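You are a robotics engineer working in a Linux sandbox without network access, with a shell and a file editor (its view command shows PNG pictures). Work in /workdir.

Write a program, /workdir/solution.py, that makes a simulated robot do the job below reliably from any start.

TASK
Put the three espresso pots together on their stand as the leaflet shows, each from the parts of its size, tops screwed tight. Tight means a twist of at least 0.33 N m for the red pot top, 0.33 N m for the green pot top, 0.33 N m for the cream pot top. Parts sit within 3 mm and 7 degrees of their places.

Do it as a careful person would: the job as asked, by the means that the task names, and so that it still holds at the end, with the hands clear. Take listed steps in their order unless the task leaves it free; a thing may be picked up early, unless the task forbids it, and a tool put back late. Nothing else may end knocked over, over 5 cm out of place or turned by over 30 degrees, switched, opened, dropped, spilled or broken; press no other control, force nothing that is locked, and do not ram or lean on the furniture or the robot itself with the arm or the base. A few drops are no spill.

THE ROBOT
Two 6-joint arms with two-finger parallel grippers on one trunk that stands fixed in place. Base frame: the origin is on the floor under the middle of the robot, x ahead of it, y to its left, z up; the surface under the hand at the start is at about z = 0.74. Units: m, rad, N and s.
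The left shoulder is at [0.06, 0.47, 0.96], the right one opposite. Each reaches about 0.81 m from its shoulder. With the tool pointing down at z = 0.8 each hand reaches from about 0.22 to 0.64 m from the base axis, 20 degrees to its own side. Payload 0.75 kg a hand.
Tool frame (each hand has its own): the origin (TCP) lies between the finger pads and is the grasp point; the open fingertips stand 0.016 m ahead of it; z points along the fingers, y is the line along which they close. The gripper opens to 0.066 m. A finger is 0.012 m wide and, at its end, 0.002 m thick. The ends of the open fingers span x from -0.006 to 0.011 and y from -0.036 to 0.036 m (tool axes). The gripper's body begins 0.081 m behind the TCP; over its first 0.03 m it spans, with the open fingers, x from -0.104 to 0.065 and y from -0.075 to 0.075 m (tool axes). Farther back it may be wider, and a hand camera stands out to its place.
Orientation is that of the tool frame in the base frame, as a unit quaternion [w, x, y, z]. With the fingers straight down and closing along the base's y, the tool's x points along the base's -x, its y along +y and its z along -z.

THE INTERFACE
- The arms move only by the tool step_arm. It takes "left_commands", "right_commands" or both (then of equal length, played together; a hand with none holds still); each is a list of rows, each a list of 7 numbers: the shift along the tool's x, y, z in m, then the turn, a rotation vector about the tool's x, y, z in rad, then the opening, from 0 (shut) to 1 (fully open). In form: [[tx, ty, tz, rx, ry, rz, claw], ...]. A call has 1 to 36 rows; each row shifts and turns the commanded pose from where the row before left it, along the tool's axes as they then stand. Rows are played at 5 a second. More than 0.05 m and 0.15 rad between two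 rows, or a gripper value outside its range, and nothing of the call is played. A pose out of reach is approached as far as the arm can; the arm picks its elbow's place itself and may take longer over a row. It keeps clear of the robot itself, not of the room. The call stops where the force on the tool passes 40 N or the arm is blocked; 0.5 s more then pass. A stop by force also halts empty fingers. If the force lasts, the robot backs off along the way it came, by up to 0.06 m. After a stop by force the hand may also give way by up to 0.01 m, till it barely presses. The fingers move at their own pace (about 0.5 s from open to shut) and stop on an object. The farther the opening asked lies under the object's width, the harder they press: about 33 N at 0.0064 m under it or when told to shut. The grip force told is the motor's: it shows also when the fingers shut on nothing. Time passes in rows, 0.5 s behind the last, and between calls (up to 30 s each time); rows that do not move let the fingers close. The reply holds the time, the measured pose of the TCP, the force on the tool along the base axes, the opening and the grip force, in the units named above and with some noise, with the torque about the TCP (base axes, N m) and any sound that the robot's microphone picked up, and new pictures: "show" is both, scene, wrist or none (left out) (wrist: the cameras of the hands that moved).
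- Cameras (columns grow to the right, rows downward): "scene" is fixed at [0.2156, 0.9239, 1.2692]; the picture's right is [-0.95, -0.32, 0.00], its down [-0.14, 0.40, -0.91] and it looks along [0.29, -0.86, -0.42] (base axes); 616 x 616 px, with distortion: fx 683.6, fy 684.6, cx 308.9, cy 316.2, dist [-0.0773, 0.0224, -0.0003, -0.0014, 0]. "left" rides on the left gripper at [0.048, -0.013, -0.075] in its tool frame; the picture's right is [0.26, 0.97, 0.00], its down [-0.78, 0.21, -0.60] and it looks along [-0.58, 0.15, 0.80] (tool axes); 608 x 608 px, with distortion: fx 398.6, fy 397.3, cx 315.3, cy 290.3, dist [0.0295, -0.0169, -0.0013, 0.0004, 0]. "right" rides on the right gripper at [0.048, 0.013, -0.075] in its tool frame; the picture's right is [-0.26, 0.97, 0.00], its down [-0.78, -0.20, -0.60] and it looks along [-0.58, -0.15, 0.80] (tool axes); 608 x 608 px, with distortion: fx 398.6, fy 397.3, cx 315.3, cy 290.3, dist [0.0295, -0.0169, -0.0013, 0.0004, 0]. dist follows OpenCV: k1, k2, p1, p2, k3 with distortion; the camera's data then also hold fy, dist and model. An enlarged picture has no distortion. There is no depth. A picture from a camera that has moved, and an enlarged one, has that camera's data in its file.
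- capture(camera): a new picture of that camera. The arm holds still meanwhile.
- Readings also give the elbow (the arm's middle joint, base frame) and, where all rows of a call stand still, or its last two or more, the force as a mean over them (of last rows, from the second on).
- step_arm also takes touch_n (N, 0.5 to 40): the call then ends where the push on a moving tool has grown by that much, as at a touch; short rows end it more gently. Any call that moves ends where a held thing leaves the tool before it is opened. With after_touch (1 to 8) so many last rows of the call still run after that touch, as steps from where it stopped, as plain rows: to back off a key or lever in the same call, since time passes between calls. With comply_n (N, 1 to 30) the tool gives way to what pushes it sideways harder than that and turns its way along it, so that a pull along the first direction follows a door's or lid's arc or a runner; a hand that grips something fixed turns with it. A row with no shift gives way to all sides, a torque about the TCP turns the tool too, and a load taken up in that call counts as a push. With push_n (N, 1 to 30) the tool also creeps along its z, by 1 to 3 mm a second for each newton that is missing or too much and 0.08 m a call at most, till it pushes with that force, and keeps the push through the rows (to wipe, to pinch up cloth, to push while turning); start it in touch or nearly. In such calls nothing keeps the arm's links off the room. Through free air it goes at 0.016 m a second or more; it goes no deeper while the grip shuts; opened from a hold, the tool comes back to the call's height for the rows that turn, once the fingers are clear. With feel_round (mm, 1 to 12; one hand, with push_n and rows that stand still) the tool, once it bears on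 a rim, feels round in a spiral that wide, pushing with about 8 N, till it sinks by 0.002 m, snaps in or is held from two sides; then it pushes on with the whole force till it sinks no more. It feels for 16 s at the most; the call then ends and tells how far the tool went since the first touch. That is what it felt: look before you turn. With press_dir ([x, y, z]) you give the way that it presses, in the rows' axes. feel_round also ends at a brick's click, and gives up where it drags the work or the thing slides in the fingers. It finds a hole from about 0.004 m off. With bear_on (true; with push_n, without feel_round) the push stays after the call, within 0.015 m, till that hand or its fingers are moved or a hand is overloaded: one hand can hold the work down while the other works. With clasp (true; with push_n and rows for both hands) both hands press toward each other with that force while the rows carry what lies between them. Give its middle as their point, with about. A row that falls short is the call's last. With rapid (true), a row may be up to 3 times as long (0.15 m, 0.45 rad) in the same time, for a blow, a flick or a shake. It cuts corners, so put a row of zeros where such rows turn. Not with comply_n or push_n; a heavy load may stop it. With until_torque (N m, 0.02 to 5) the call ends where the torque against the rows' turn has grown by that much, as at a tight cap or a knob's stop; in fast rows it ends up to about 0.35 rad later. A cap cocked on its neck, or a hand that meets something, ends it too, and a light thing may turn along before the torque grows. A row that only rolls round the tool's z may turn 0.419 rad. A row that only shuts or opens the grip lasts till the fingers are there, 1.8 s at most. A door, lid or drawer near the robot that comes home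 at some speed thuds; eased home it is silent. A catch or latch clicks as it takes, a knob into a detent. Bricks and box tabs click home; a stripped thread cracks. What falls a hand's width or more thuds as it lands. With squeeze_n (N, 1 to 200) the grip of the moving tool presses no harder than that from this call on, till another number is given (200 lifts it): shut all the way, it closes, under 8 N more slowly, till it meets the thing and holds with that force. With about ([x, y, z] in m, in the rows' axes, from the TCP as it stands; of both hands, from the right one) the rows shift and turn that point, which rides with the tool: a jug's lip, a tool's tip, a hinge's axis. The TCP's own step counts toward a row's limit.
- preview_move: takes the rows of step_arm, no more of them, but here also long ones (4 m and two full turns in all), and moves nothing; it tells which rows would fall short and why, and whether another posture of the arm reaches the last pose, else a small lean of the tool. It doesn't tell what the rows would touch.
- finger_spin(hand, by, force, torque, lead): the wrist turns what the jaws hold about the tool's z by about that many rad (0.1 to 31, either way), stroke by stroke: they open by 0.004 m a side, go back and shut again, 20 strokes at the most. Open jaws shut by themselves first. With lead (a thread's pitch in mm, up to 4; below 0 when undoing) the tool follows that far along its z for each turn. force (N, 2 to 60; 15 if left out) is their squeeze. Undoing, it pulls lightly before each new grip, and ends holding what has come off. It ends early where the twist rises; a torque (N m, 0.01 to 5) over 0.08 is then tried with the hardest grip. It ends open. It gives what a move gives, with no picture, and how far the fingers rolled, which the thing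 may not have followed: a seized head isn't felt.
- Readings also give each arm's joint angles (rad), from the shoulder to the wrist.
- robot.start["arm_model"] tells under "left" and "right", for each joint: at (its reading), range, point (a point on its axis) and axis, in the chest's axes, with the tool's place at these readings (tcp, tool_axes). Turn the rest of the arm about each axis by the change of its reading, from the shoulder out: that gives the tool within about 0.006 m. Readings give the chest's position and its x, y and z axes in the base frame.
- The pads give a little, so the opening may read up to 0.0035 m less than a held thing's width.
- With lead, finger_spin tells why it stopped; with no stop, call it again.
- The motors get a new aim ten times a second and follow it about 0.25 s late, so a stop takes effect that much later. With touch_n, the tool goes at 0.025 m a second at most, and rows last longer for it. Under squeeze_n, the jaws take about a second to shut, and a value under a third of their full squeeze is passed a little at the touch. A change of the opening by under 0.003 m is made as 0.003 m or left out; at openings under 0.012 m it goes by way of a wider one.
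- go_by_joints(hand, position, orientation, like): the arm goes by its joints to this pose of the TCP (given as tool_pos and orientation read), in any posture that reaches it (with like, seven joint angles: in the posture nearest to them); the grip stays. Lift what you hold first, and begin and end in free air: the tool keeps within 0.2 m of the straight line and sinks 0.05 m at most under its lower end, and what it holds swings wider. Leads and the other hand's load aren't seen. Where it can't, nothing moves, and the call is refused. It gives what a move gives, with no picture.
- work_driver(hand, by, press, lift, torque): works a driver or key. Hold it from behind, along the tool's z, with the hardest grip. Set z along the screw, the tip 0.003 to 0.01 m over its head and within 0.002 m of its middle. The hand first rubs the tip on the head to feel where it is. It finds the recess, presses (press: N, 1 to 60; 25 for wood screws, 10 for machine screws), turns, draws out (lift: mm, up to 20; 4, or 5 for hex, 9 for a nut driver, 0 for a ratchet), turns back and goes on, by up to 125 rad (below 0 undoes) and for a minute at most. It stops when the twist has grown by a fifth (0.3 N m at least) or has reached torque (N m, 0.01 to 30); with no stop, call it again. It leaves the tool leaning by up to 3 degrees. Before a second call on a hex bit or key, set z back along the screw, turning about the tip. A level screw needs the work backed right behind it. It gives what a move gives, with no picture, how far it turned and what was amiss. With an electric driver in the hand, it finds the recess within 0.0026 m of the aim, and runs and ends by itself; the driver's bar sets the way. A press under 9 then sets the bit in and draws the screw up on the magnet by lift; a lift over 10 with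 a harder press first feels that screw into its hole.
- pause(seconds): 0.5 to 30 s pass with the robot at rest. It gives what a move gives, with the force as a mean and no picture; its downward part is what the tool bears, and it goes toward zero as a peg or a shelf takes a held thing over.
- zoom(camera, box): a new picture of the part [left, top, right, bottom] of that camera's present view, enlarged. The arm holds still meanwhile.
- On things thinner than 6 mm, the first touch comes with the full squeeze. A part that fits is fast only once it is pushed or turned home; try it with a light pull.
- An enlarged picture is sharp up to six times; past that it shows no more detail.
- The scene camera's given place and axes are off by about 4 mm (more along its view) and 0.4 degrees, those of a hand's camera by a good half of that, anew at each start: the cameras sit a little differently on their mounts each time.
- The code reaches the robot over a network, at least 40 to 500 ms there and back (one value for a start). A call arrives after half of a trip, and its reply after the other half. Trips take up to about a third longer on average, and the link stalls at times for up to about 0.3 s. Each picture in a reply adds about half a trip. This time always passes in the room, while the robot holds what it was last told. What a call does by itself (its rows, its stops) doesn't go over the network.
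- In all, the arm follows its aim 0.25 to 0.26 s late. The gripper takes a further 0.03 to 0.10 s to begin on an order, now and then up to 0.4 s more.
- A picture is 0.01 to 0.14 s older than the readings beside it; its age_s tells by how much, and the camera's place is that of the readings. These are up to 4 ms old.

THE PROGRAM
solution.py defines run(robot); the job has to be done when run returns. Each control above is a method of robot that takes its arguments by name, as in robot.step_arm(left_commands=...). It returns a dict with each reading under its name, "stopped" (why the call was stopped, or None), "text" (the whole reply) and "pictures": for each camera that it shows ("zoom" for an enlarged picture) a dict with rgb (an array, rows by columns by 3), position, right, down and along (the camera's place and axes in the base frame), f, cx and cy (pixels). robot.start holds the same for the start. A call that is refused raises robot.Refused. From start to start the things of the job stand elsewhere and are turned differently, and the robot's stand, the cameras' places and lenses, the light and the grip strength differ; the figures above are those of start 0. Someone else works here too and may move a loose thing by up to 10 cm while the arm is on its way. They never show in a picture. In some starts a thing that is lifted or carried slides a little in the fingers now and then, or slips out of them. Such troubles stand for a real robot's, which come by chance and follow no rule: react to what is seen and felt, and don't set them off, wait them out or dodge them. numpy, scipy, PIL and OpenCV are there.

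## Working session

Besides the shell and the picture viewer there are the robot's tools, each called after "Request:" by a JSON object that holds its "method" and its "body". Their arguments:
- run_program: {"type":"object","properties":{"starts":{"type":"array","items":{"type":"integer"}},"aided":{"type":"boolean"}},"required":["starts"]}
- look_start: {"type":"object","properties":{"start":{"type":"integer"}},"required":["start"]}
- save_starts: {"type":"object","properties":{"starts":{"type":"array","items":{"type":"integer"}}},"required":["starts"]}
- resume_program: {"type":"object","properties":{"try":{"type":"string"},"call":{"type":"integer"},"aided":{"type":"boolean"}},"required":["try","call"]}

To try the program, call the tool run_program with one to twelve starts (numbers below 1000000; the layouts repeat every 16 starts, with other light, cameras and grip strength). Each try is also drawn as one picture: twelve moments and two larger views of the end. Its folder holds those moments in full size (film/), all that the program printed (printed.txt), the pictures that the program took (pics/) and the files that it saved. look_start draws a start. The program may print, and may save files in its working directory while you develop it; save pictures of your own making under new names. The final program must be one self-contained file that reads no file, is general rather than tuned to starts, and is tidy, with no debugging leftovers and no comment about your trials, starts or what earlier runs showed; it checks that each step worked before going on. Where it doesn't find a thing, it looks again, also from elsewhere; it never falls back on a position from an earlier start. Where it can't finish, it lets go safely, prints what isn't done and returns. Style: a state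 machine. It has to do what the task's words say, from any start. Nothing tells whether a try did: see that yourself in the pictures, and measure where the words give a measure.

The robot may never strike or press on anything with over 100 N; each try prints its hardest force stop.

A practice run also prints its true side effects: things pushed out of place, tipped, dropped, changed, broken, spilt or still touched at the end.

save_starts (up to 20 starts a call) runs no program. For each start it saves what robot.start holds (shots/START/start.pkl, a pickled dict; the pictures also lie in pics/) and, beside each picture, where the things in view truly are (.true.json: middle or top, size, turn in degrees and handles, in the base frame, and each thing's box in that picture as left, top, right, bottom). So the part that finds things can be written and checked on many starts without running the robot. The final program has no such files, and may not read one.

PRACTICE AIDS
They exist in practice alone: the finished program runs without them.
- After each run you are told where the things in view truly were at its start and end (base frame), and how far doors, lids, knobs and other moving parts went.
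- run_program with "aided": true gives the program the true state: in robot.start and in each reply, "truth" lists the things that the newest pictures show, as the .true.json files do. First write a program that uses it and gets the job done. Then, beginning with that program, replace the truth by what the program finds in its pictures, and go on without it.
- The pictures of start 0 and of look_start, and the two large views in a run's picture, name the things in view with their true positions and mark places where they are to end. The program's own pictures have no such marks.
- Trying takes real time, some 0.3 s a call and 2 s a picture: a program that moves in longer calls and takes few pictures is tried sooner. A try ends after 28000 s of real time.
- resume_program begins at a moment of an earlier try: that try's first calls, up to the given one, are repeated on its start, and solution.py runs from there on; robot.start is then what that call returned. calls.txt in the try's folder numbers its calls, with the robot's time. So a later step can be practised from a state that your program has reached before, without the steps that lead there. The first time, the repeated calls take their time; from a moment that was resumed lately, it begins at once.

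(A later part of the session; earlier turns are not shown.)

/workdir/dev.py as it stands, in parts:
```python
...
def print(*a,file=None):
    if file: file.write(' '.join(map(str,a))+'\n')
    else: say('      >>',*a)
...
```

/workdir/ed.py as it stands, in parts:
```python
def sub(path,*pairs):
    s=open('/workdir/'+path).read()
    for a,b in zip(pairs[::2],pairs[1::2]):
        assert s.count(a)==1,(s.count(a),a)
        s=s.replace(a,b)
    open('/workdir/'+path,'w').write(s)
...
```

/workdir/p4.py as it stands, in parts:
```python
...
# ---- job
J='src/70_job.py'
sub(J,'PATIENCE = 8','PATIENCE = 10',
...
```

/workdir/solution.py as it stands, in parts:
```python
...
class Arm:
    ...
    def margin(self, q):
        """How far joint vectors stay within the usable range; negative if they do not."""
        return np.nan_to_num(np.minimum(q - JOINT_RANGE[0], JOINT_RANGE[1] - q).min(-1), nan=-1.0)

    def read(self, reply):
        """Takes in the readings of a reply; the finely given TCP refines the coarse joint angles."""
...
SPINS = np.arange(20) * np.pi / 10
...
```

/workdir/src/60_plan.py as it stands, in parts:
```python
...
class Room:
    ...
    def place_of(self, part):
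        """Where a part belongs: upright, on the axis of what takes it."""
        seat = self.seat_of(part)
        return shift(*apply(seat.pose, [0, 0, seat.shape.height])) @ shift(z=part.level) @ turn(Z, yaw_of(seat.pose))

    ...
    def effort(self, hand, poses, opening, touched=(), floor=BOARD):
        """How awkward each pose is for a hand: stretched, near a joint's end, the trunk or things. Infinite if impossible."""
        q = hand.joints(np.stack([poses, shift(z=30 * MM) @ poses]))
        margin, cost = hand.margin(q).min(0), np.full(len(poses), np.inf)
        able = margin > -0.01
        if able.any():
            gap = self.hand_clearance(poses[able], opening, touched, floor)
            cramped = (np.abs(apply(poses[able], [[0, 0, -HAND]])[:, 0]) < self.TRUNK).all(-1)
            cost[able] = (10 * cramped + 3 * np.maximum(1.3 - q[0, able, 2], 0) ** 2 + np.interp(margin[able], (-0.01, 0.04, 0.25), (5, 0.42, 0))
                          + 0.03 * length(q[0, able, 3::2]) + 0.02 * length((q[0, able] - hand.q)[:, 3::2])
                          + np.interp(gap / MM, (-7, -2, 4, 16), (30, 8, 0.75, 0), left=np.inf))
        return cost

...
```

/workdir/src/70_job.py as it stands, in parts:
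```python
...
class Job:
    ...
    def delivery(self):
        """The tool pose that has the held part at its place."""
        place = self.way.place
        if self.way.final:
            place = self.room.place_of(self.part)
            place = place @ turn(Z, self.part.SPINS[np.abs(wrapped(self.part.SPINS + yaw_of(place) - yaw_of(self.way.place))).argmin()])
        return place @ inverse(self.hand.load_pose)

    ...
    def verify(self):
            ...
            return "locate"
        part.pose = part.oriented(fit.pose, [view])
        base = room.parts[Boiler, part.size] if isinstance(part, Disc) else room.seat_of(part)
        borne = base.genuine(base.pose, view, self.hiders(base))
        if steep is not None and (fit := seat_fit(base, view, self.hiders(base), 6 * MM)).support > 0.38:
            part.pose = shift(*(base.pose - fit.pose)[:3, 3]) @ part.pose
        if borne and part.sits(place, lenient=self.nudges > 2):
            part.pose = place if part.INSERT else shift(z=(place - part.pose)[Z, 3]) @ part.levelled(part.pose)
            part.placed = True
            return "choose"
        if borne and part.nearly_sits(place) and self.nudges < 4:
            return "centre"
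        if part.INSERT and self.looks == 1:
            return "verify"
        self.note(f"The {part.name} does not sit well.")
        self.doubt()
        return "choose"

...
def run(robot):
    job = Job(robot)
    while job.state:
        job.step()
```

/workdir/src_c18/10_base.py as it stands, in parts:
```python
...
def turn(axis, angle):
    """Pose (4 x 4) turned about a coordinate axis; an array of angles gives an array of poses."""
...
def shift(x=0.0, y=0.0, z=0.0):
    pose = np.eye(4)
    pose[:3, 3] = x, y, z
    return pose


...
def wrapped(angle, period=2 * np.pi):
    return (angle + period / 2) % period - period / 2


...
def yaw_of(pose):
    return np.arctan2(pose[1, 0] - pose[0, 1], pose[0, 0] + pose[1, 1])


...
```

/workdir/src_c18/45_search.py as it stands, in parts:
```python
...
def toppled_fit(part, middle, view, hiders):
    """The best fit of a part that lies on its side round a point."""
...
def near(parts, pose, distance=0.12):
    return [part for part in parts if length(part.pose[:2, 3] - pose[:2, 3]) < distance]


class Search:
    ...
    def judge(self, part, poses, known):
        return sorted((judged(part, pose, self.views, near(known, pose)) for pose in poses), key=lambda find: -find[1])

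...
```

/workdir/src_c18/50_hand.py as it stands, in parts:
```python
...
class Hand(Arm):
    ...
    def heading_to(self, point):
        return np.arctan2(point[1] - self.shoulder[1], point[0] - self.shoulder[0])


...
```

```bash
cd /workdir; cat src/45_search.py; sed -n 60,110p src/50_hand.py; sed -n 175,230p src/60_plan.py
```

```text
# ---------------------------------------------------------------- searching the table

class Plan:
    """A view redrawn as seen from straight above, where every level circle is a circle again.

    Its clutter tells how much there is round each point of edges that run in all directions.
    """

    SIZE, STEP = 512, 1.25 * MM
    WAVES = 2 * np.pi * (np.fft.fftfreq(SIZE, STEP)[None] + 1j * np.fft.fftfreq(SIZE, STEP)[:, None])
    WAVE_NUMBERS = np.linspace(0, np.abs(WAVES).max(), 2000)
    WAVE_INDEX = np.searchsorted(WAVE_NUMBERS, np.abs(WAVES[:, :SIZE // 2 + 1]) * 0.9999)

    def __init__(self, view, middle=None):
        self.eye = view.eye
        if middle is None:
            middle = view.eye + view.pose[:3, 2] * 0.85 * (TABLE - view.eye[2]) / view.pose[2, 2]
        self.corner = np.array(middle[:2]) - self.STEP * self.SIZE / 2
        x, y = np.meshgrid(*(self.corner[:, None] + self.STEP * np.arange(self.SIZE)))
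        pixels = view.project(np.stack([x, y, 0 * x + TABLE], -1))
        picture = view.sample(pixels)
        self.shown = cv2.erode(view.shows(pixels).astype(np.uint8), np.ones((5, 5)))
        slope = cv2.Sobel(picture, -1, 1, 0) + 1j * cv2.Sobel(picture, -1, 0, 1)
        field = (slope ** 2).mean(2) * self.shown
        contrast = np.sqrt(np.abs(field)) + 1e-6
        faint = 4 * np.median(contrast[self.shown > 0]) + 8 if self.shown.any() else 1
        edges = (field / contrast ** 2 * np.tanh(contrast / faint)).astype(np.complex64)
        blur = np.exp(-0.5 * (0.8 * MM * np.abs(self.WAVES)) ** 2 - 2j * np.angle(self.WAVES))
        self.spectrum = fft.rfft2(-fft.ifft2(fft.fft2(edges) * blur).real.astype(np.float32))
        total, real, imaginary = (cv2.GaussianBlur(layer.copy(), (0, 0), 11 * MM / self.STEP)
                                  for layer in (np.abs(edges), edges.real, edges.imag))
        self.clutter = total - np.hypot(real, imaginary)

    def onto(self, area, picture, height):
        """A picture in this plan's pixels, carried over to the area's grid for things at a height."""
        gain = (self.eye[2] - TABLE) / (self.eye[2] - height)
        start = (self.eye[:2] + (area.corner - self.eye[:2]) * gain - self.corner) / self.STEP
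        matrix = np.c_[np.eye(2) * gain * area.STEP / self.STEP, start]
        return cv2.warpAffine(picture, matrix, area.size, flags=cv2.INTER_LINEAR | cv2.WARP_INVERSE_MAP)

    def circles(self, area, radius, height):
        """How well a level circle is seen round each point of the area, from 0 to 1."""
        radius = radius * (self.eye[2] - TABLE) / (self.eye[2] - height)
        ring = special.jv(2, self.WAVE_NUMBERS * radius).astype(np.float32)[self.WAVE_INDEX]
        return self.onto(area, fft.irfft2(self.spectrum * ring), height)


class Area:
    """A grid on a part of the table."""

    STEP = 1.5 * MM

    def __init__(self, low, high):
        self.corner = np.array(low[:2], float)
        self.size = tuple(((high[:2] - self.corner) / self.STEP).astype(int).tolist())

    def clear(self, score, parts):
        """Wipes out the score where these parts are."""
        for part in parts:
            place = (apply(part.pose, part.middle)[:2] - self.corner) / self.STEP
            cv2.circle(score, place.astype(int).tolist(), int((part.shape.radius + 8 * MM) / self.STEP), 0, -1)
        return score

    def peaks(self, score, count, apart=15 * MM):
        """The places of the highest peaks, each with its index into the score."""
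        width = 2 * int(apart / self.STEP) + 1
        rows, columns = np.nonzero((score == cv2.dilate(score, np.ones((width, width)))) & (score > 0.02))
        order = np.argsort(-score[rows, columns])[:count]
        return [(self.corner + self.STEP * np.array([c, r]), (r, c)) for r, c in zip(rows[order], columns[order])]


def find_stand(view, middle):
    """The fit of the stand, searched by its three rings round a point of the table; None if it isn't seen."""
    plan, area = Plan(view, middle), Area(middle - 0.3, middle + 0.3)
    rings = [sum(plan.circles(area, ring.radius - inset, TABLE + Stand.DECK + Ring.TOP - MM) for inset in (0, Ring.WALL))
             for ring in Stand.RINGS]
    rings = [cv2.GaussianBlur(np.maximum(ring, 0) ** 0.5, (0, 0), 1.0) for ring in rings]
    yaws = np.arange(0, 360, 2) * DEG
    best, best_yaw = np.zeros((2,) + rings[0].shape, np.float32)
    for yaw in yaws:
        seats = Stand.SEATS[:, :2] @ turn(Z, yaw)[:2, :2].T / area.STEP
        score = sum(cv2.warpAffine(ring, np.c_[np.eye(2), -seat], area.size) for ring, seat in zip(rings, seats))
        best_yaw[score > best] = yaw
        best = np.maximum(best, score)
    fits = [Fit(Stand(), shift(*place, TABLE) @ turn(Z, best_yaw[index]), [0.01, 0.01, 0.003, 0.005, 0.005, 0.05], [view],
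                np.array([6, 5, 4, 3, 3]) * MM) for place, index in area.peaks(best, 4, 5 * MM)]
    return max((fit for fit in fits if fit.support > 0.3), key=lambda fit: fit.support, default=None)


def best_views(part, pose, views, count):
    """The views that show most of the part, from the nearest."""
    points = apply(pose, part.shape.rings[:60:5, :3])
    shown = [view.shows(view.project(points)).mean() for view in views]
    worth = [share ** 2 * view.scale(pose[:3, 3]) * unit(view.eye - pose[:3, 3])[2] for share, view in zip(shown, views)]
    return [views[k] for k in np.argsort(worth)[::-1][:count] if shown[k] > 0.25]


def spun(part, pose, view, reach, hiders=()):
    """The pose slid, and turned about the part's axis, to where the view shows the part best."""
    spins = np.arange(-2, 2) * np.pi / 20 if part.shape.faceted[1] else [0]
    return max((slid(part.shape, pose @ turn(Z, spin), [view], reach, hiders) for spin in spins), key=lambda s: s[1])[0]


def loose_fit(part, poses, view, reach, hiders):
    """The best fit of a part within reach of any of these poses."""
    return surest(Fit(part.shape, spun(part, pose, view, reach, hiders), [0.005, 0.005, 0.004, 0.08, 0.08, 0.3], [view],
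                      FINE, hiders) for pose in poses)


def toppled_finds(part, middle, view, reach, hiders=(), turns=36):
    """Poses and merits, the best first, of a part that lies on the table where the view shows a point."""
    finds, ray = [], middle - view.eye
    for resting in part.restings():
        place = view.eye + ray * (TABLE + apply(resting, part.middle)[Z] - view.eye[Z]) / ray[Z]
        poses = shift(*place[:2], TABLE + MM) @ turn(Z, np.arange(turns) * 2 * np.pi / turns) @ resting
        finds += [slid(part.shape, pose, [view], reach, hiders) for pose in poses]
    finds = [(pose, merit * (1 + part.likeness(part.colours(pose, view)))) for pose, merit in finds]
    return sorted(finds, key=lambda find: -find[1])


def toppled_fit(part, middle, view, hiders):
    """The best fit of a part that lies on its side round a point."""
    poses = [pose for reach in (8, 14, 24) for pose, _ in toppled_finds(part, middle, view, reach * MM, hiders)[:12]]
    fit = loose_fit(part, poses, view, 4 * MM, hiders)
    for _ in range(2):
        pivot = shift(*apply(fit.pose, part.middle))
        closer = 0.03 * (view.eye - pivot[:3, 3])
        moves = [turn(axis, angle) for axis in (X, Y, Z) for angle in (-0.09, 0.09)] + [shift(*closer), shift(*-closer)]
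        fit = surest([fit, loose_fit(part, pivot @ np.array(moves) @ inverse(pivot) @ fit.pose, view, 4 * MM, hiders)])
    return fit


def tumbled_fit(part, place, levels, view, reach, hiders):
    """The best fit of a part that rests at any slant on one of these levels, round a place."""
    poses = [shift(*place, level - part.lowest(slant)) @ slant for level in levels for slant in part.slants()]
    finds = sorted((slid(part.shape, pose, [view], reach) for pose in poses), key=lambda find: -find[1])
    return loose_fit(part, [pose for pose, _ in finds[:8]], view, 4 * MM, hiders)


def judged(part, pose, views, hiders=(), reach=7 * MM):
    """The part's pose near this one, and by how much the views bear it out more than a find needs."""
    views = best_views(part, pose, views, 3)
    fits = [Fit(part.shape, spun(part, pose, view, reach, hiders), [0.006, 0.006, 0.004, 0.08, 0.08, 0.3], [view],
                np.array([4, 3, 2, 1.5]) * MM, hiders) for view in views]
    if not fits:
        return pose, -1.0
    likeness = part.likeness([colour for fit, view in zip(fits, views) for colour in part.colours(fit.pose, view)])
    hits = np.array([fit.support * (fit.count + 10) for fit in fits])
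    support = hits.sum() / (sum(fit.count for fit in fits) + 10 * len(fits))
    return fits[hits.argmax()].pose, support * likeness - part.LEAST - 0.07 * lying(pose)


def leant(part, pose, angle=12 * DEG, ways=6, aside=0.0):
    """The pose tipped each way about the part's rim, as when it stands on an edge."""
    pivots = pose @ shift(z=part.shape.rims[0][1] * MM) @ turn(Z, np.arange(ways) * 2 * np.pi / ways)
    return pivots @ shift(aside) @ turn(Y, angle) @ inverse(pivots) @ pose


def near(parts, pose, distance=0.12):
    return [part for part in parts if length(part.pose[:2, 3] - pose[:2, 3]) < distance]


class Search:
    """A search for parts in some views of an area."""

    def __init__(self, views, area):
        self.views, self.area, self.plans = views, area, [Plan(view) for view in views]

    def pooled(self, scores, height):
        shown = sum(plan.onto(self.area, plan.shown, height) for plan in self.plans)
        return np.sqrt(sum(np.maximum(score, 0) ** 2 for score in scores) / (1 + shown))

    def judge(self, part, poses, known):
        return sorted((judged(part, pose, self.views, near(known, pose)) for pose in poses), key=lambda find: -find[1])

    def standing(self, part, known):
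        """Finds at the places where the part's rims seem to show."""
        rims = [(radius * MM * (0.97 if part.shape.is_faceted(z * MM) else 1), z * MM) for radius, z, *_ in part.shape.rims[:2]]
        levels = TABLE + np.array(part.LIFTS) * MM
        scores = np.array([self.pooled((sum(plan.circles(self.area, radius, level + z) for radius, z in rims)
                                        for plan in self.plans), level + rims[0][1]) for level in levels])
        score = self.area.clear(scores.max(0), [other for other in known if not part.nests(other)])
        finds = self.judge(part, [shift(*place, levels[scores[:, row, column].argmax()])
                                  for place, (row, column) in self.area.peaks(score, 16)], known)
        doubtful = [pose for pose, merit in finds[:2] if part.shape.faceted[1] and -0.15 < merit and finds[0][1] < 0.25]
        return finds + [find for pose in doubtful for find in self.judge(part, leant(part, pose), known)]

    def toppled(self, part, known):
        """Finds of the part, not upright, at the places where something is unaccounted for."""
        level, leads = TABLE + 20 * MM, []
        score = self.area.clear(self.pooled((plan.onto(self.area, plan.clutter, level) for plan in self.plans), level), known)
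        for place, _ in self.area.peaks(score, 16, 20 * MM) if part.TOPPLED else ():
            views = best_views(part, shift(*place, TABLE), self.views, 2)
            firsts = [toppled_finds(part, np.r_[place, level], view, 20 * MM, turns=24)[0] for view in views]
            leads += [(merit, apply(pose, part.middle), view) for (pose, merit), view in zip(firsts, views)]
        leads = sorted(leads, key=lambda lead: -lead[0])[:10]
        return self.judge(part, [toppled_fit(part, middle, view, near(known, shift(*middle))).pose for _, middle, view in leads], known)

    def tumbled(self, part, known):
        """Finds of the part at any slant, also on and against other things, round where it was lost."""
        finds = []
        for offset in sorted(itertools.product((-0.055, 0, 0.055), repeat=2), key=length) if part.lost_at is not None else ():
            place = part.lost_at[:2] + offset
            hosts = near(known, shift(*place), 75 * MM)
            tops = {round(host.rim(host.pose)[Z] / 0.02) * 0.02 - 5 * MM for host in hosts}
            levels = [BOARD] + sorted(top for top in tops if top > BOARD + 15 * MM)[-2:]
            for view in best_views(part, shift(*place, levels[-1]), self.views, 2):
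                pose, merit = judged(part, tumbled_fit(part, place, levels, view, 30 * MM, hosts).pose, self.views, hosts)
                unstable = tilt_of(pose) > 115 * DEG and part.lowest(pose) > BOARD + 15 * MM
                if not unstable and all(part.overlies(pose, other) for other in known if part.clashes(pose, other)):
                    finds.append((pose, merit))
            if any(merit > 0.15 for _, merit in finds):
                break
        return finds

    def find(self, wanted, known):
        """Gives a pose to each wanted part that is seen, the surest first."""
        wanted, known = list(wanted), list(known)
        for method in (self.standing, self.toppled, self.tumbled):
            finds = [(merit, part, pose) for part in wanted for pose, merit in method(part, known)]
            for merit, part, pose in sorted(finds, key=lambda find: -find[0]):
                free = method == self.tumbled or not any(part.clashes(pose, other) for other in known)
                if merit > 0 and part in wanted and free:
                    part.pose = part.oriented(part.levelled(pose), best_views(part, pose, self.views, 3))
                    wanted.remove(part)
                    known.append(part)


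def find_leaflet(views, stand):
    """The leaflet's pose behind the stand; None if it isn't seen."""
    poses = shift(0.71, stand[1, 3], TABLE) @ turn(Z, np.arange(-20, 21, 4) * DEG)
    start = max((slid(Leaflet(), pose, views, 0.13) for pose in poses), key=lambda s: s[1])[0]
    fit = Fit(Leaflet(), start, [0.02, 0.02, 0.002, 0.005, 0.005, 0.1], views, np.array([10, 7, 5, 3, 2]) * MM)
    return fit.pose if fit.support > 0.42 else None


def redness(view, points):
    """How red the view is at those of the points that it shows."""
    pixels = view.project(points)
    colours = view.sample(pixels)[view.shows(pixels)] + 1
    return np.log(colours[:, 0] / colours[:, 1])


def bare_spots(views):
    """Places on the bare table, which is greener than the boards on it; the easiest to reach first."""
    places = np.array(sorted(itertools.product(np.arange(0.31, 0.66, 0.02), np.arange(-0.5, 0.51, 0.02), [TABLE]),
                             key=lambda place: abs(place[Y]) + 0.5 * abs(place[X] - 0.4)))
    limits = {hand: 0.08 + np.percentile(np.hstack([redness(view, places) for view in views if view.hand is hand]), 15)
              for hand in {view.hand for view in views}}
    patch = np.vstack([ring_edge(radius * MM, 0, count=radius)[:, :3] for radius in (6, 14, 22, 30, 38, 46)])
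    found = []
    for place in places:
        steepest = sorted(views, key=lambda view: length(view.eye[:2] - place[:2]))[:6]
        greens = [redness(view, place + patch) < limits[view.hand] for view in steepest]
        shares = [green.mean() for green in greens if len(green) > 0.9 * len(patch)]
        found += [shift(*place)] if shares and min(shares) > 0.97 else []
    return found


# ---------------------------------------------------------------- close looks

def examined(part, view, hiders=()):
    """The best fit of a loose part round where it is thought to be."""
    fits = [loose_fit(part, [shift(z=rise * MM) @ part.pose for rise in (0, -5, 5, 10)], view, 14 * MM, hiders)]
    if lying(part.pose) and part.TOPPLED:
        fits.append(toppled_fit(part, apply(part.pose, part.middle), view, hiders))
    elif fits[0].support < 0.7:
        fits.append(loose_fit(part, leant(part, part.levelled(fits[0].pose)), view, 14 * MM, hiders))
    return surest(fits)


def held_fit(part, view, tool):
    """The best fit of a part in the fingers, where it may have slid, swung or tipped."""
    shape, axes = part.held_shape, tool[:3, :3]
    fit = surest(Fit(shape, part.pose, part.PLAY, [view], reaches, axes=axes) for reaches in (FINE[2:], np.r_[3 * MM, FINE]))
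    upward, count = part.pose[:3, Z] @ axes, fit.count
    pads = tool @ shift(*Fingers.TIP) @ shift(z=-part.bite) @ turn(Y, np.arctan2(upward[X], upward[Z]))

    def worth(fit):
        return fit.support * min(1, fit.count / (0.9 * count + 1))

    def best(poses):
        return max((Fit(shape, pose, [0.002, 0.001, 0.002, 0.1, 0.1, 0.1], [view], FINE[1:], axes=axes) for pose in poses), key=worth)

    if fit.support < part.CLEAR:
        moves = [shift(x * MM) @ turn(Y, swing * DEG) @ turn(X, tip * DEG)
                 for x, swing, tip in itertools.product((-3, 0, 3), range(-30, 31, 10), part.TIPS)]
        finds = sorted((slid(shape, pose, [view], 8 * MM, axes=axes) for pose in pads @ np.array(moves) @ inverse(pads) @ part.pose),
                       key=lambda find: -find[1])
        others = [fit, best(pose for pose, _ in finds[:12])]
        moves = [nudged(np.eye(4), way * step) for step in np.diag([0.002, 0.001, 0.002, 0.05, 0.05, 0.1]) for way in (-2, -1, 1, 2)]
        for other in others[:]:
            for _ in range(3):
                better = best(pads @ np.array(moves) @ inverse(pads) @ other.pose)
                if worth(better) < worth(other) + 0.02:
                    break
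                others.append(other := better)
        other = max(others, key=worth)
        fit = other if worth(other) > max(fit.support + 0.03, part.CLEAR - 0.2) else fit
    if not part.shape.faceted[1]:
        fit.pose = fit.pose @ turn(Z, -yaw_of(inverse(part.pose) @ fit.pose))
    return fit


def seat_fit(seat, view, hiders, reach=4 * MM):
    """The fit of something that stands firm and level, and is known to a few millimetres. It may have been turned."""
    fits = []
    for spin in np.arange(-3, 3) * np.pi / 30 if seat.shape.faceted[1] else [0]:
        pose = seat.pose @ turn(Z, spin)
        fits += [Fit(seat.shape, pose, [0.005, 0.005, 0.0005, 0.002, 0.002, 0.05], [view], FINE[1:], hiders, start)
                 for start in (pose, slid(seat.shape, pose, [view], reach, hiders)[0])]
    return surest(fits)


def ranged_fit(part, view, hiders):
    """The fit of a level part whose distance is told by its size in the picture, more than by its known height."""
    ray = unit(part.rim(part.pose) - view.eye)
    return surest(Fit(part.shape, part.pose, [0.003, 0.003, 0.0015, 0.002, 0.002, 0.02], [view], FINE[2:], hiders,
                      shift(*ray * farther * MM) @ part.pose) for farther in (-3, -1.5, 0, 1.5, 3))


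def flat_fit(part, view, hiders):
    """The fit of a part that is known to a few millimetres, in a view too flat to tell its distance."""
    ray = unit(apply(part.pose, part.middle) - view.eye)
    across = unit(np.cross(ray, [0, 0, 1]))
    axes = np.c_[across, np.cross(ray, across), ray]
    return surest(Fit(part.shape, part.pose, [0.003, 0.003, 0.001, 0.02, 0.02, 0.02], [view], FINE, hiders, start, axes)
                  for start in (part.pose, slid(part.shape, part.pose, [view], 5 * MM, hiders, axes)[0]))


def placed_fit(part, view, hiders):
    """The fit of a part that was put in its place: level, unless it clearly rides on an edge or lies astray."""
    level = seat_fit(Body(part.shape, spun(part, part.pose, view, 3 * MM, hiders)), view, hiders)
    rides = [spun(part, pose, view, 5 * MM, hiders) for pose in leant(part, shift(z=2 * MM) @ part.pose, 5 * DEG)]
    hooks = sorted((slid(part.shape, pose, [view], 5 * MM, hiders) for tilt in part.HOOKS
                    for pose in leant(part, shift(z=9.7 * MM) @ part.pose, tilt * DEG, 24, 5.5 * MM)), key=lambda find: -find[1])
    free = surest(Fit(part.shape, start, [0.004, 0.004, 0.002, 0.06, 0.06, 0.2], [view], FINE[1:], hiders)
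                  for start in [level.pose] + rides + [pose for pose, _ in hooks[:8]])
    fit = level if level.support > 0.88 * free.support else free
    astray = examined(part, view, hiders) if fit.support < part.CLEAR else fit
    return astray if astray.support * min(1, astray.count / (0.7 * fit.count + 1)) > fit.support + 0.08 else fit

class Calibration:
    """The errors of both arms, and the stand's place, from sightings of the stand."""

    OFFSETS = [12, 12, 12, 40, 40, 40]
    FLEX = [10] * 6
    BASE = [10, 5, 2, 3, 3, 1]
    MOUNT = [0.5, 0.3, 0.4, 1.5, 2, 1]
    SPREAD = np.array([OFFSETS, FLEX, BASE, MOUNT]) * 1e-3
    USUAL_FLEX = np.array([0, -5, -8, -6, 4, 0]) * 1e-3

    def __init__(self, hands, stand):
        self.hands, self.stand, self.first = hands, stand, stand
        self.mounts = [hand.mount for hand in hands]
        self.values = np.zeros(3 + 24 * len(hands))

    def add(self, view, fit):
        """Notes where the stand was relative to the camera, and how sure that is."""
        axes = np.kron(np.eye(2), view.pose[:3, :3])
        doubt = np.linalg.inv(fit.information + np.eye(6)) + np.diag([0.4 * MM] * 3 + [0.0015] * 3) ** 2
        weight = np.linalg.cholesky(np.linalg.inv(axes.T @ doubt @ axes)).T
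        view.hand.sightings.append((view.joints, inverse(view.pose) @ fit.pose, weight))

    def adopt(self, values):
        self.values = values
        self.stand = nudged(self.first, np.array([values[0], values[1], 0, 0, 0, values[2] * 4]) * 0.03)
        for hand, mount, own in zip(self.hands, self.mounts, values[3:].reshape(-1, 4, 6) * self.SPREAD):
            hand.offsets, hand.flex = own[0], own[1] + self.USUAL_FLEX
            hand.base = nudged(shift(*hand.shoulder), own[2]) @ shift(*-hand.shoulder)
            hand.mount = nudged(np.eye(4), own[3]) @ mount

    def misses(self, values):
        self.adopt(values)
        found = [values]
        for hand in self.hands:
            if hand.sightings:
                joints, seen, weights = map(np.array, zip(*hand.sightings))
                expected = inverse(hand.pose(joints) @ hand.mount) @ self.stand
                twist = Rotation.from_matrix(seen[:, :3, :3] @ np.swapaxes(expected[:, :3, :3], 1, 2)).as_rotvec()
                found.append((weights @ np.c_[seen[:, :3, 3] - expected[:, :3, 3], twist][..., None]).ravel())
        return np.concatenate(found)

    def solve(self):
        values = self.values
        for width in (100, 5, 3, 3):
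            misses = self.misses(values)
            slope = np.stack([self.misses(values + step) - misses for step in np.eye(len(values)) * 1e-5], 1) / 1e-5
            weights = np.where(np.arange(len(misses)) < len(values), 1, 1 / (1 + (misses / width) ** 2))
            values = values - np.linalg.solve(slope.T @ (slope * weights[:, None]), slope.T @ (weights * misses))
        self.adopt(values)
    def sweep(self, hand, basket, way):
        """The effort and first tool pose of the easiest sweep of the shut fingertips along a way, within a hooked basket."""
        boiler, (headings, leans) = self.seat_of(basket), np.reshape(np.meshgrid(SPINS, np.arange(12) / 10), (2, -1))
        poses = tool_down(headings, leans) @ shift(*-Fingers.TIP)
        poses[:, :3, 3] += [*basket.rim(basket.pose)[:2], boiler.rim(boiler.pose)[Z] + 13 * MM]
        cost = self.effort(hand, poses, 0, [basket, boiler]) + leans ** 2 + 2 * np.maximum(-poses[:, :3, Z] @ way, 0)
        return cost.min(), poses[cost.argmin()]

    def sighting(self, hand, target, distance, heading, lean, twist=np.eye(4)):
        """A free tool pose that faces a target, leant no more than it needs to be; None if there is none."""
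        for farther, more in itertools.product((1, 1.3), np.arange(0, 1.15, 0.05)):
            pose = hand.facing(target, distance * farther, tool_down(heading, lean + more) @ twist)
            pose[Y, 3], pose[Z, 3] = min(pose[Y, 3], self.left_end - 0.13), max(pose[Z, 3], TABLE + 0.13)
            if hand.margin(hand.joints(pose)) > 0.1 and self.hand_clearance(pose[None], FULL_OPENING)[0] > 20 * MM:
                return pose
        return None

    def vantage(self, hand, pose, part, thing, hiders=()):
        """A tool pose a little above this one, from which the camera sees much of a thing, for the work on a part."""
        offsets = np.array(list(itertools.product((-50, -25, 0, 25, 50), (-50, -25, 0, 25, 50), (20, 45, 70)))) * MM
        poses = np.array([shift(*offset) for offset in offsets]) @ pose
        points = np.vstack([hand.points(), self.BODY])
        gaps = np.minimum(*(self.clearance(apply(ends, points), [hand.load]) for ends in (poses, (poses + pose) / 2)))
        able = (hand.margin(hand.joints(poses)) > 0.02) & (gaps > min(gaps.max(), 8 * MM) - MM)
        view, best, most = hand.view_of(hand.lens), shift(z=20 * MM) @ pose, 0
        favours = (1 - 3 * length(offsets)) * 0.6 ** part.unease(poses, 30 * MM, 0.3)
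        for tool, favour in zip(poses[able], favours[able]):
            view.pose = tool @ hand.mount
            load = [Body(hand.load.shape, tool @ hand.load_pose)] if hand.load else []
            slant = length(unit(view.eye - apply(thing.pose, [0, 0, thing.shape.height]))[:2])
            pixels = Outline(thing.shape, thing.pose, view, load + list(hiders)).pixels
            worth = np.clip(np.minimum(pixels, view.size - pixels).min(1) / 60, 0, 1).sum() * favour * min(1, 0.5 + slant)
            best, most = (tool, worth) if worth > most else (best, most)
        return best

    def path(self, hand, pose):
        """The lowest joint path to a pose that keeps clear of what is known, and above what may be unknown."""
        goal, shares = hand.joints(pose), np.linspace(0, 1, 41)[:, None]
        if np.isnan(goal).any():
            raise Trouble(f"a pose is out of the {hand.side} arm's reach")
        line = hand.q + (goal - hand.q) * np.clip(1.4 * shares - 0.2, 0, 1)
        hump = np.clip(4 * np.minimum(shares, 1 - shares), 0, 1)
        points, best, least = np.vstack([hand.points(), self.BODY]), None, np.inf
        for lift, fold in sorted(itertools.product((0, 0.05, 0.1, 0.15, 0.2, 0.3, 0.4, 0.55, 0.7), (0, 0.25, 0.5)), key=sum):
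            path = np.clip(line + hump * [0, -lift - fold / 2, fold, 0, -fold / 2, 0], *JOINT_RANGE)
            poses = hand.pose(path)
            swept, tools = apply(poses, points), poses[:, :3, 3]
            gaps = np.stack([self.clearance(swept, [hand.load]), swept[..., Z].min(-1) - self.TALLEST])
            wanted = np.minimum(*(gaps[:, [end]] - 2 * MM + 0.3 * length(tools - tools[end]) for end in (0, -1)))
            lack = (np.minimum(wanted, (15 if hand.load else 35) * MM) - gaps).max()
            best, least = (path, lack) if lack < least else (best, least)
            if least <= 0:
                break
        return np.vstack([hand.q, best])
```

```bash
cd /workdir; python3 - <<'E'
from ed import *
s=open('src/10_base.py').read()
open('src/10_base.py','w').write('''"""Puts three espresso pots together on their stand: boilers, baskets, gaskets, discs, screwed tops and lids.

Things are found and measured by fitting the edges of their shapes to the hand cameras' pictures. The stand
serves to calibrate the soft arms. Job is the state machine; run() steps it until it has finished.
"""

'''+s)
sub('src/45_search.py','''        return self.judge(part, [toppled_fit(part, middle, view, near(known, shift(*middle))).pose for _, middle, view in leads], known)''',
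'''        poses = [toppled_fit(part, middle, view, near(known, shift(*middle))).pose for _, middle, view in leads]
        return self.judge(part, poses, known)''')
sub('src/60_plan.py','''            cost[able] = (10 * cramped + 3 * np.maximum(1.3 - q[0, able, 2], 0) ** 2 + np.interp(margin[able], (-0.01, 0.04, 0.25), (5, 0.42, 0))
''','''            cost[able] = (10 * cramped + 3 * np.maximum(1.3 - q[0, able, 2], 0) ** 2
                          + np.interp(margin[able], (-0.01, 0.04, 0.25), (5, 0.42, 0))
''')
sub('src/70_job.py','''            place = self.room.place_of(self.part)
            place = place @ turn(Z, self.part.SPINS[np.abs(wrapped(self.part.SPINS + yaw_of(place) - yaw_of(self.way.place))).argmin()])
''','''            place, spins = self.room.place_of(self.part), self.part.SPINS
            place = place @ turn(Z, spins[np.abs(wrapped(spins + yaw_of(place) - yaw_of(self.way.place))).argmin()])
''')
sub('src/70_job.py','''            part.placed = True
            return "choose"''','''            part.placed = True
            print(f"The {part.name} is in its place.")
            return "choose"''')
sub('src/50_hand.py','''        return np.arctan2(point[1] - self.shoulder[1], point[0] - self.shoulder[0])
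''','''        return np.arctan2(point[1] - self.shoulder[1], point[0] - self.shoulder[0])
''')
E
./build.sh dev.py dry.py; timeout 500 python3 mock.py 041_start0 77 | tail -3; tail -3 /tmp/mock/dev.txt; grep -c ">> " /tmp/mock/dev.txt; grep ">> " /tmp/mock/dev.txt | grep -v "in its place\.$" | head; ./build.sh; awk '{ if (length($0)>135) print FILENAME": "FNR": "length($0) }' solution.py; python3 -m pyflakes solution.py 2>&1 | head; cat -s solution.py | wc -l; grep -n -B3 "^class \|^def " solution.py | awk 'BEGIN{RS="--\n"} {n=split($0,a,"\n"); if (a[2] !~ /-$/ || a[3] !~ /-$/) print a[4]}' | head -20; rm -rf src_c19; cp -r src src_c19; cp solution.py final_A.py
```

```text
      >> The large lid is in its place.
      offset [0.0, 0.0, 0.0] choose True True TRUE [-70.0, -741.0, -73.0] tilt 0 yaw -91.0 (-816)
893   finish
27
      >> The small top has gone down by 5.3 mm, and a twist of 0.00 N m was felt.
      >> The medium top has gone down by 5.0 mm, and a twist of 0.00 N m was felt.
      >> The large top has gone down by 5.0 mm, and a twist of 0.00 N m was felt.
      >> The small top has gone down by 5.3 mm, and a twist of 0.00 N m was felt.
      >> The medium top has gone down by 5.0 mm, and a twist of 0.00 N m was felt.
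      >> The large top has gone down by 5.0 mm, and a twist of 0.00 N m was felt.
      >> The small top has gone down by 5.3 mm, and a twist of 0.00 N m was felt.
      >> The medium top has gone down by 5.0 mm, and a twist of 0.00 N m was felt.
      >> The large top has gone down by 5.0 mm, and a twist of 0.00 N m was felt.
python3.13: No module named pyflakes
2296
29:def turn(axis, angle):
553:class Fingers:
1042:class Plan:
1302:def examined(part, view, hiders=()):
1386:class Hand(Arm):
1724:def way_out(pose):
```

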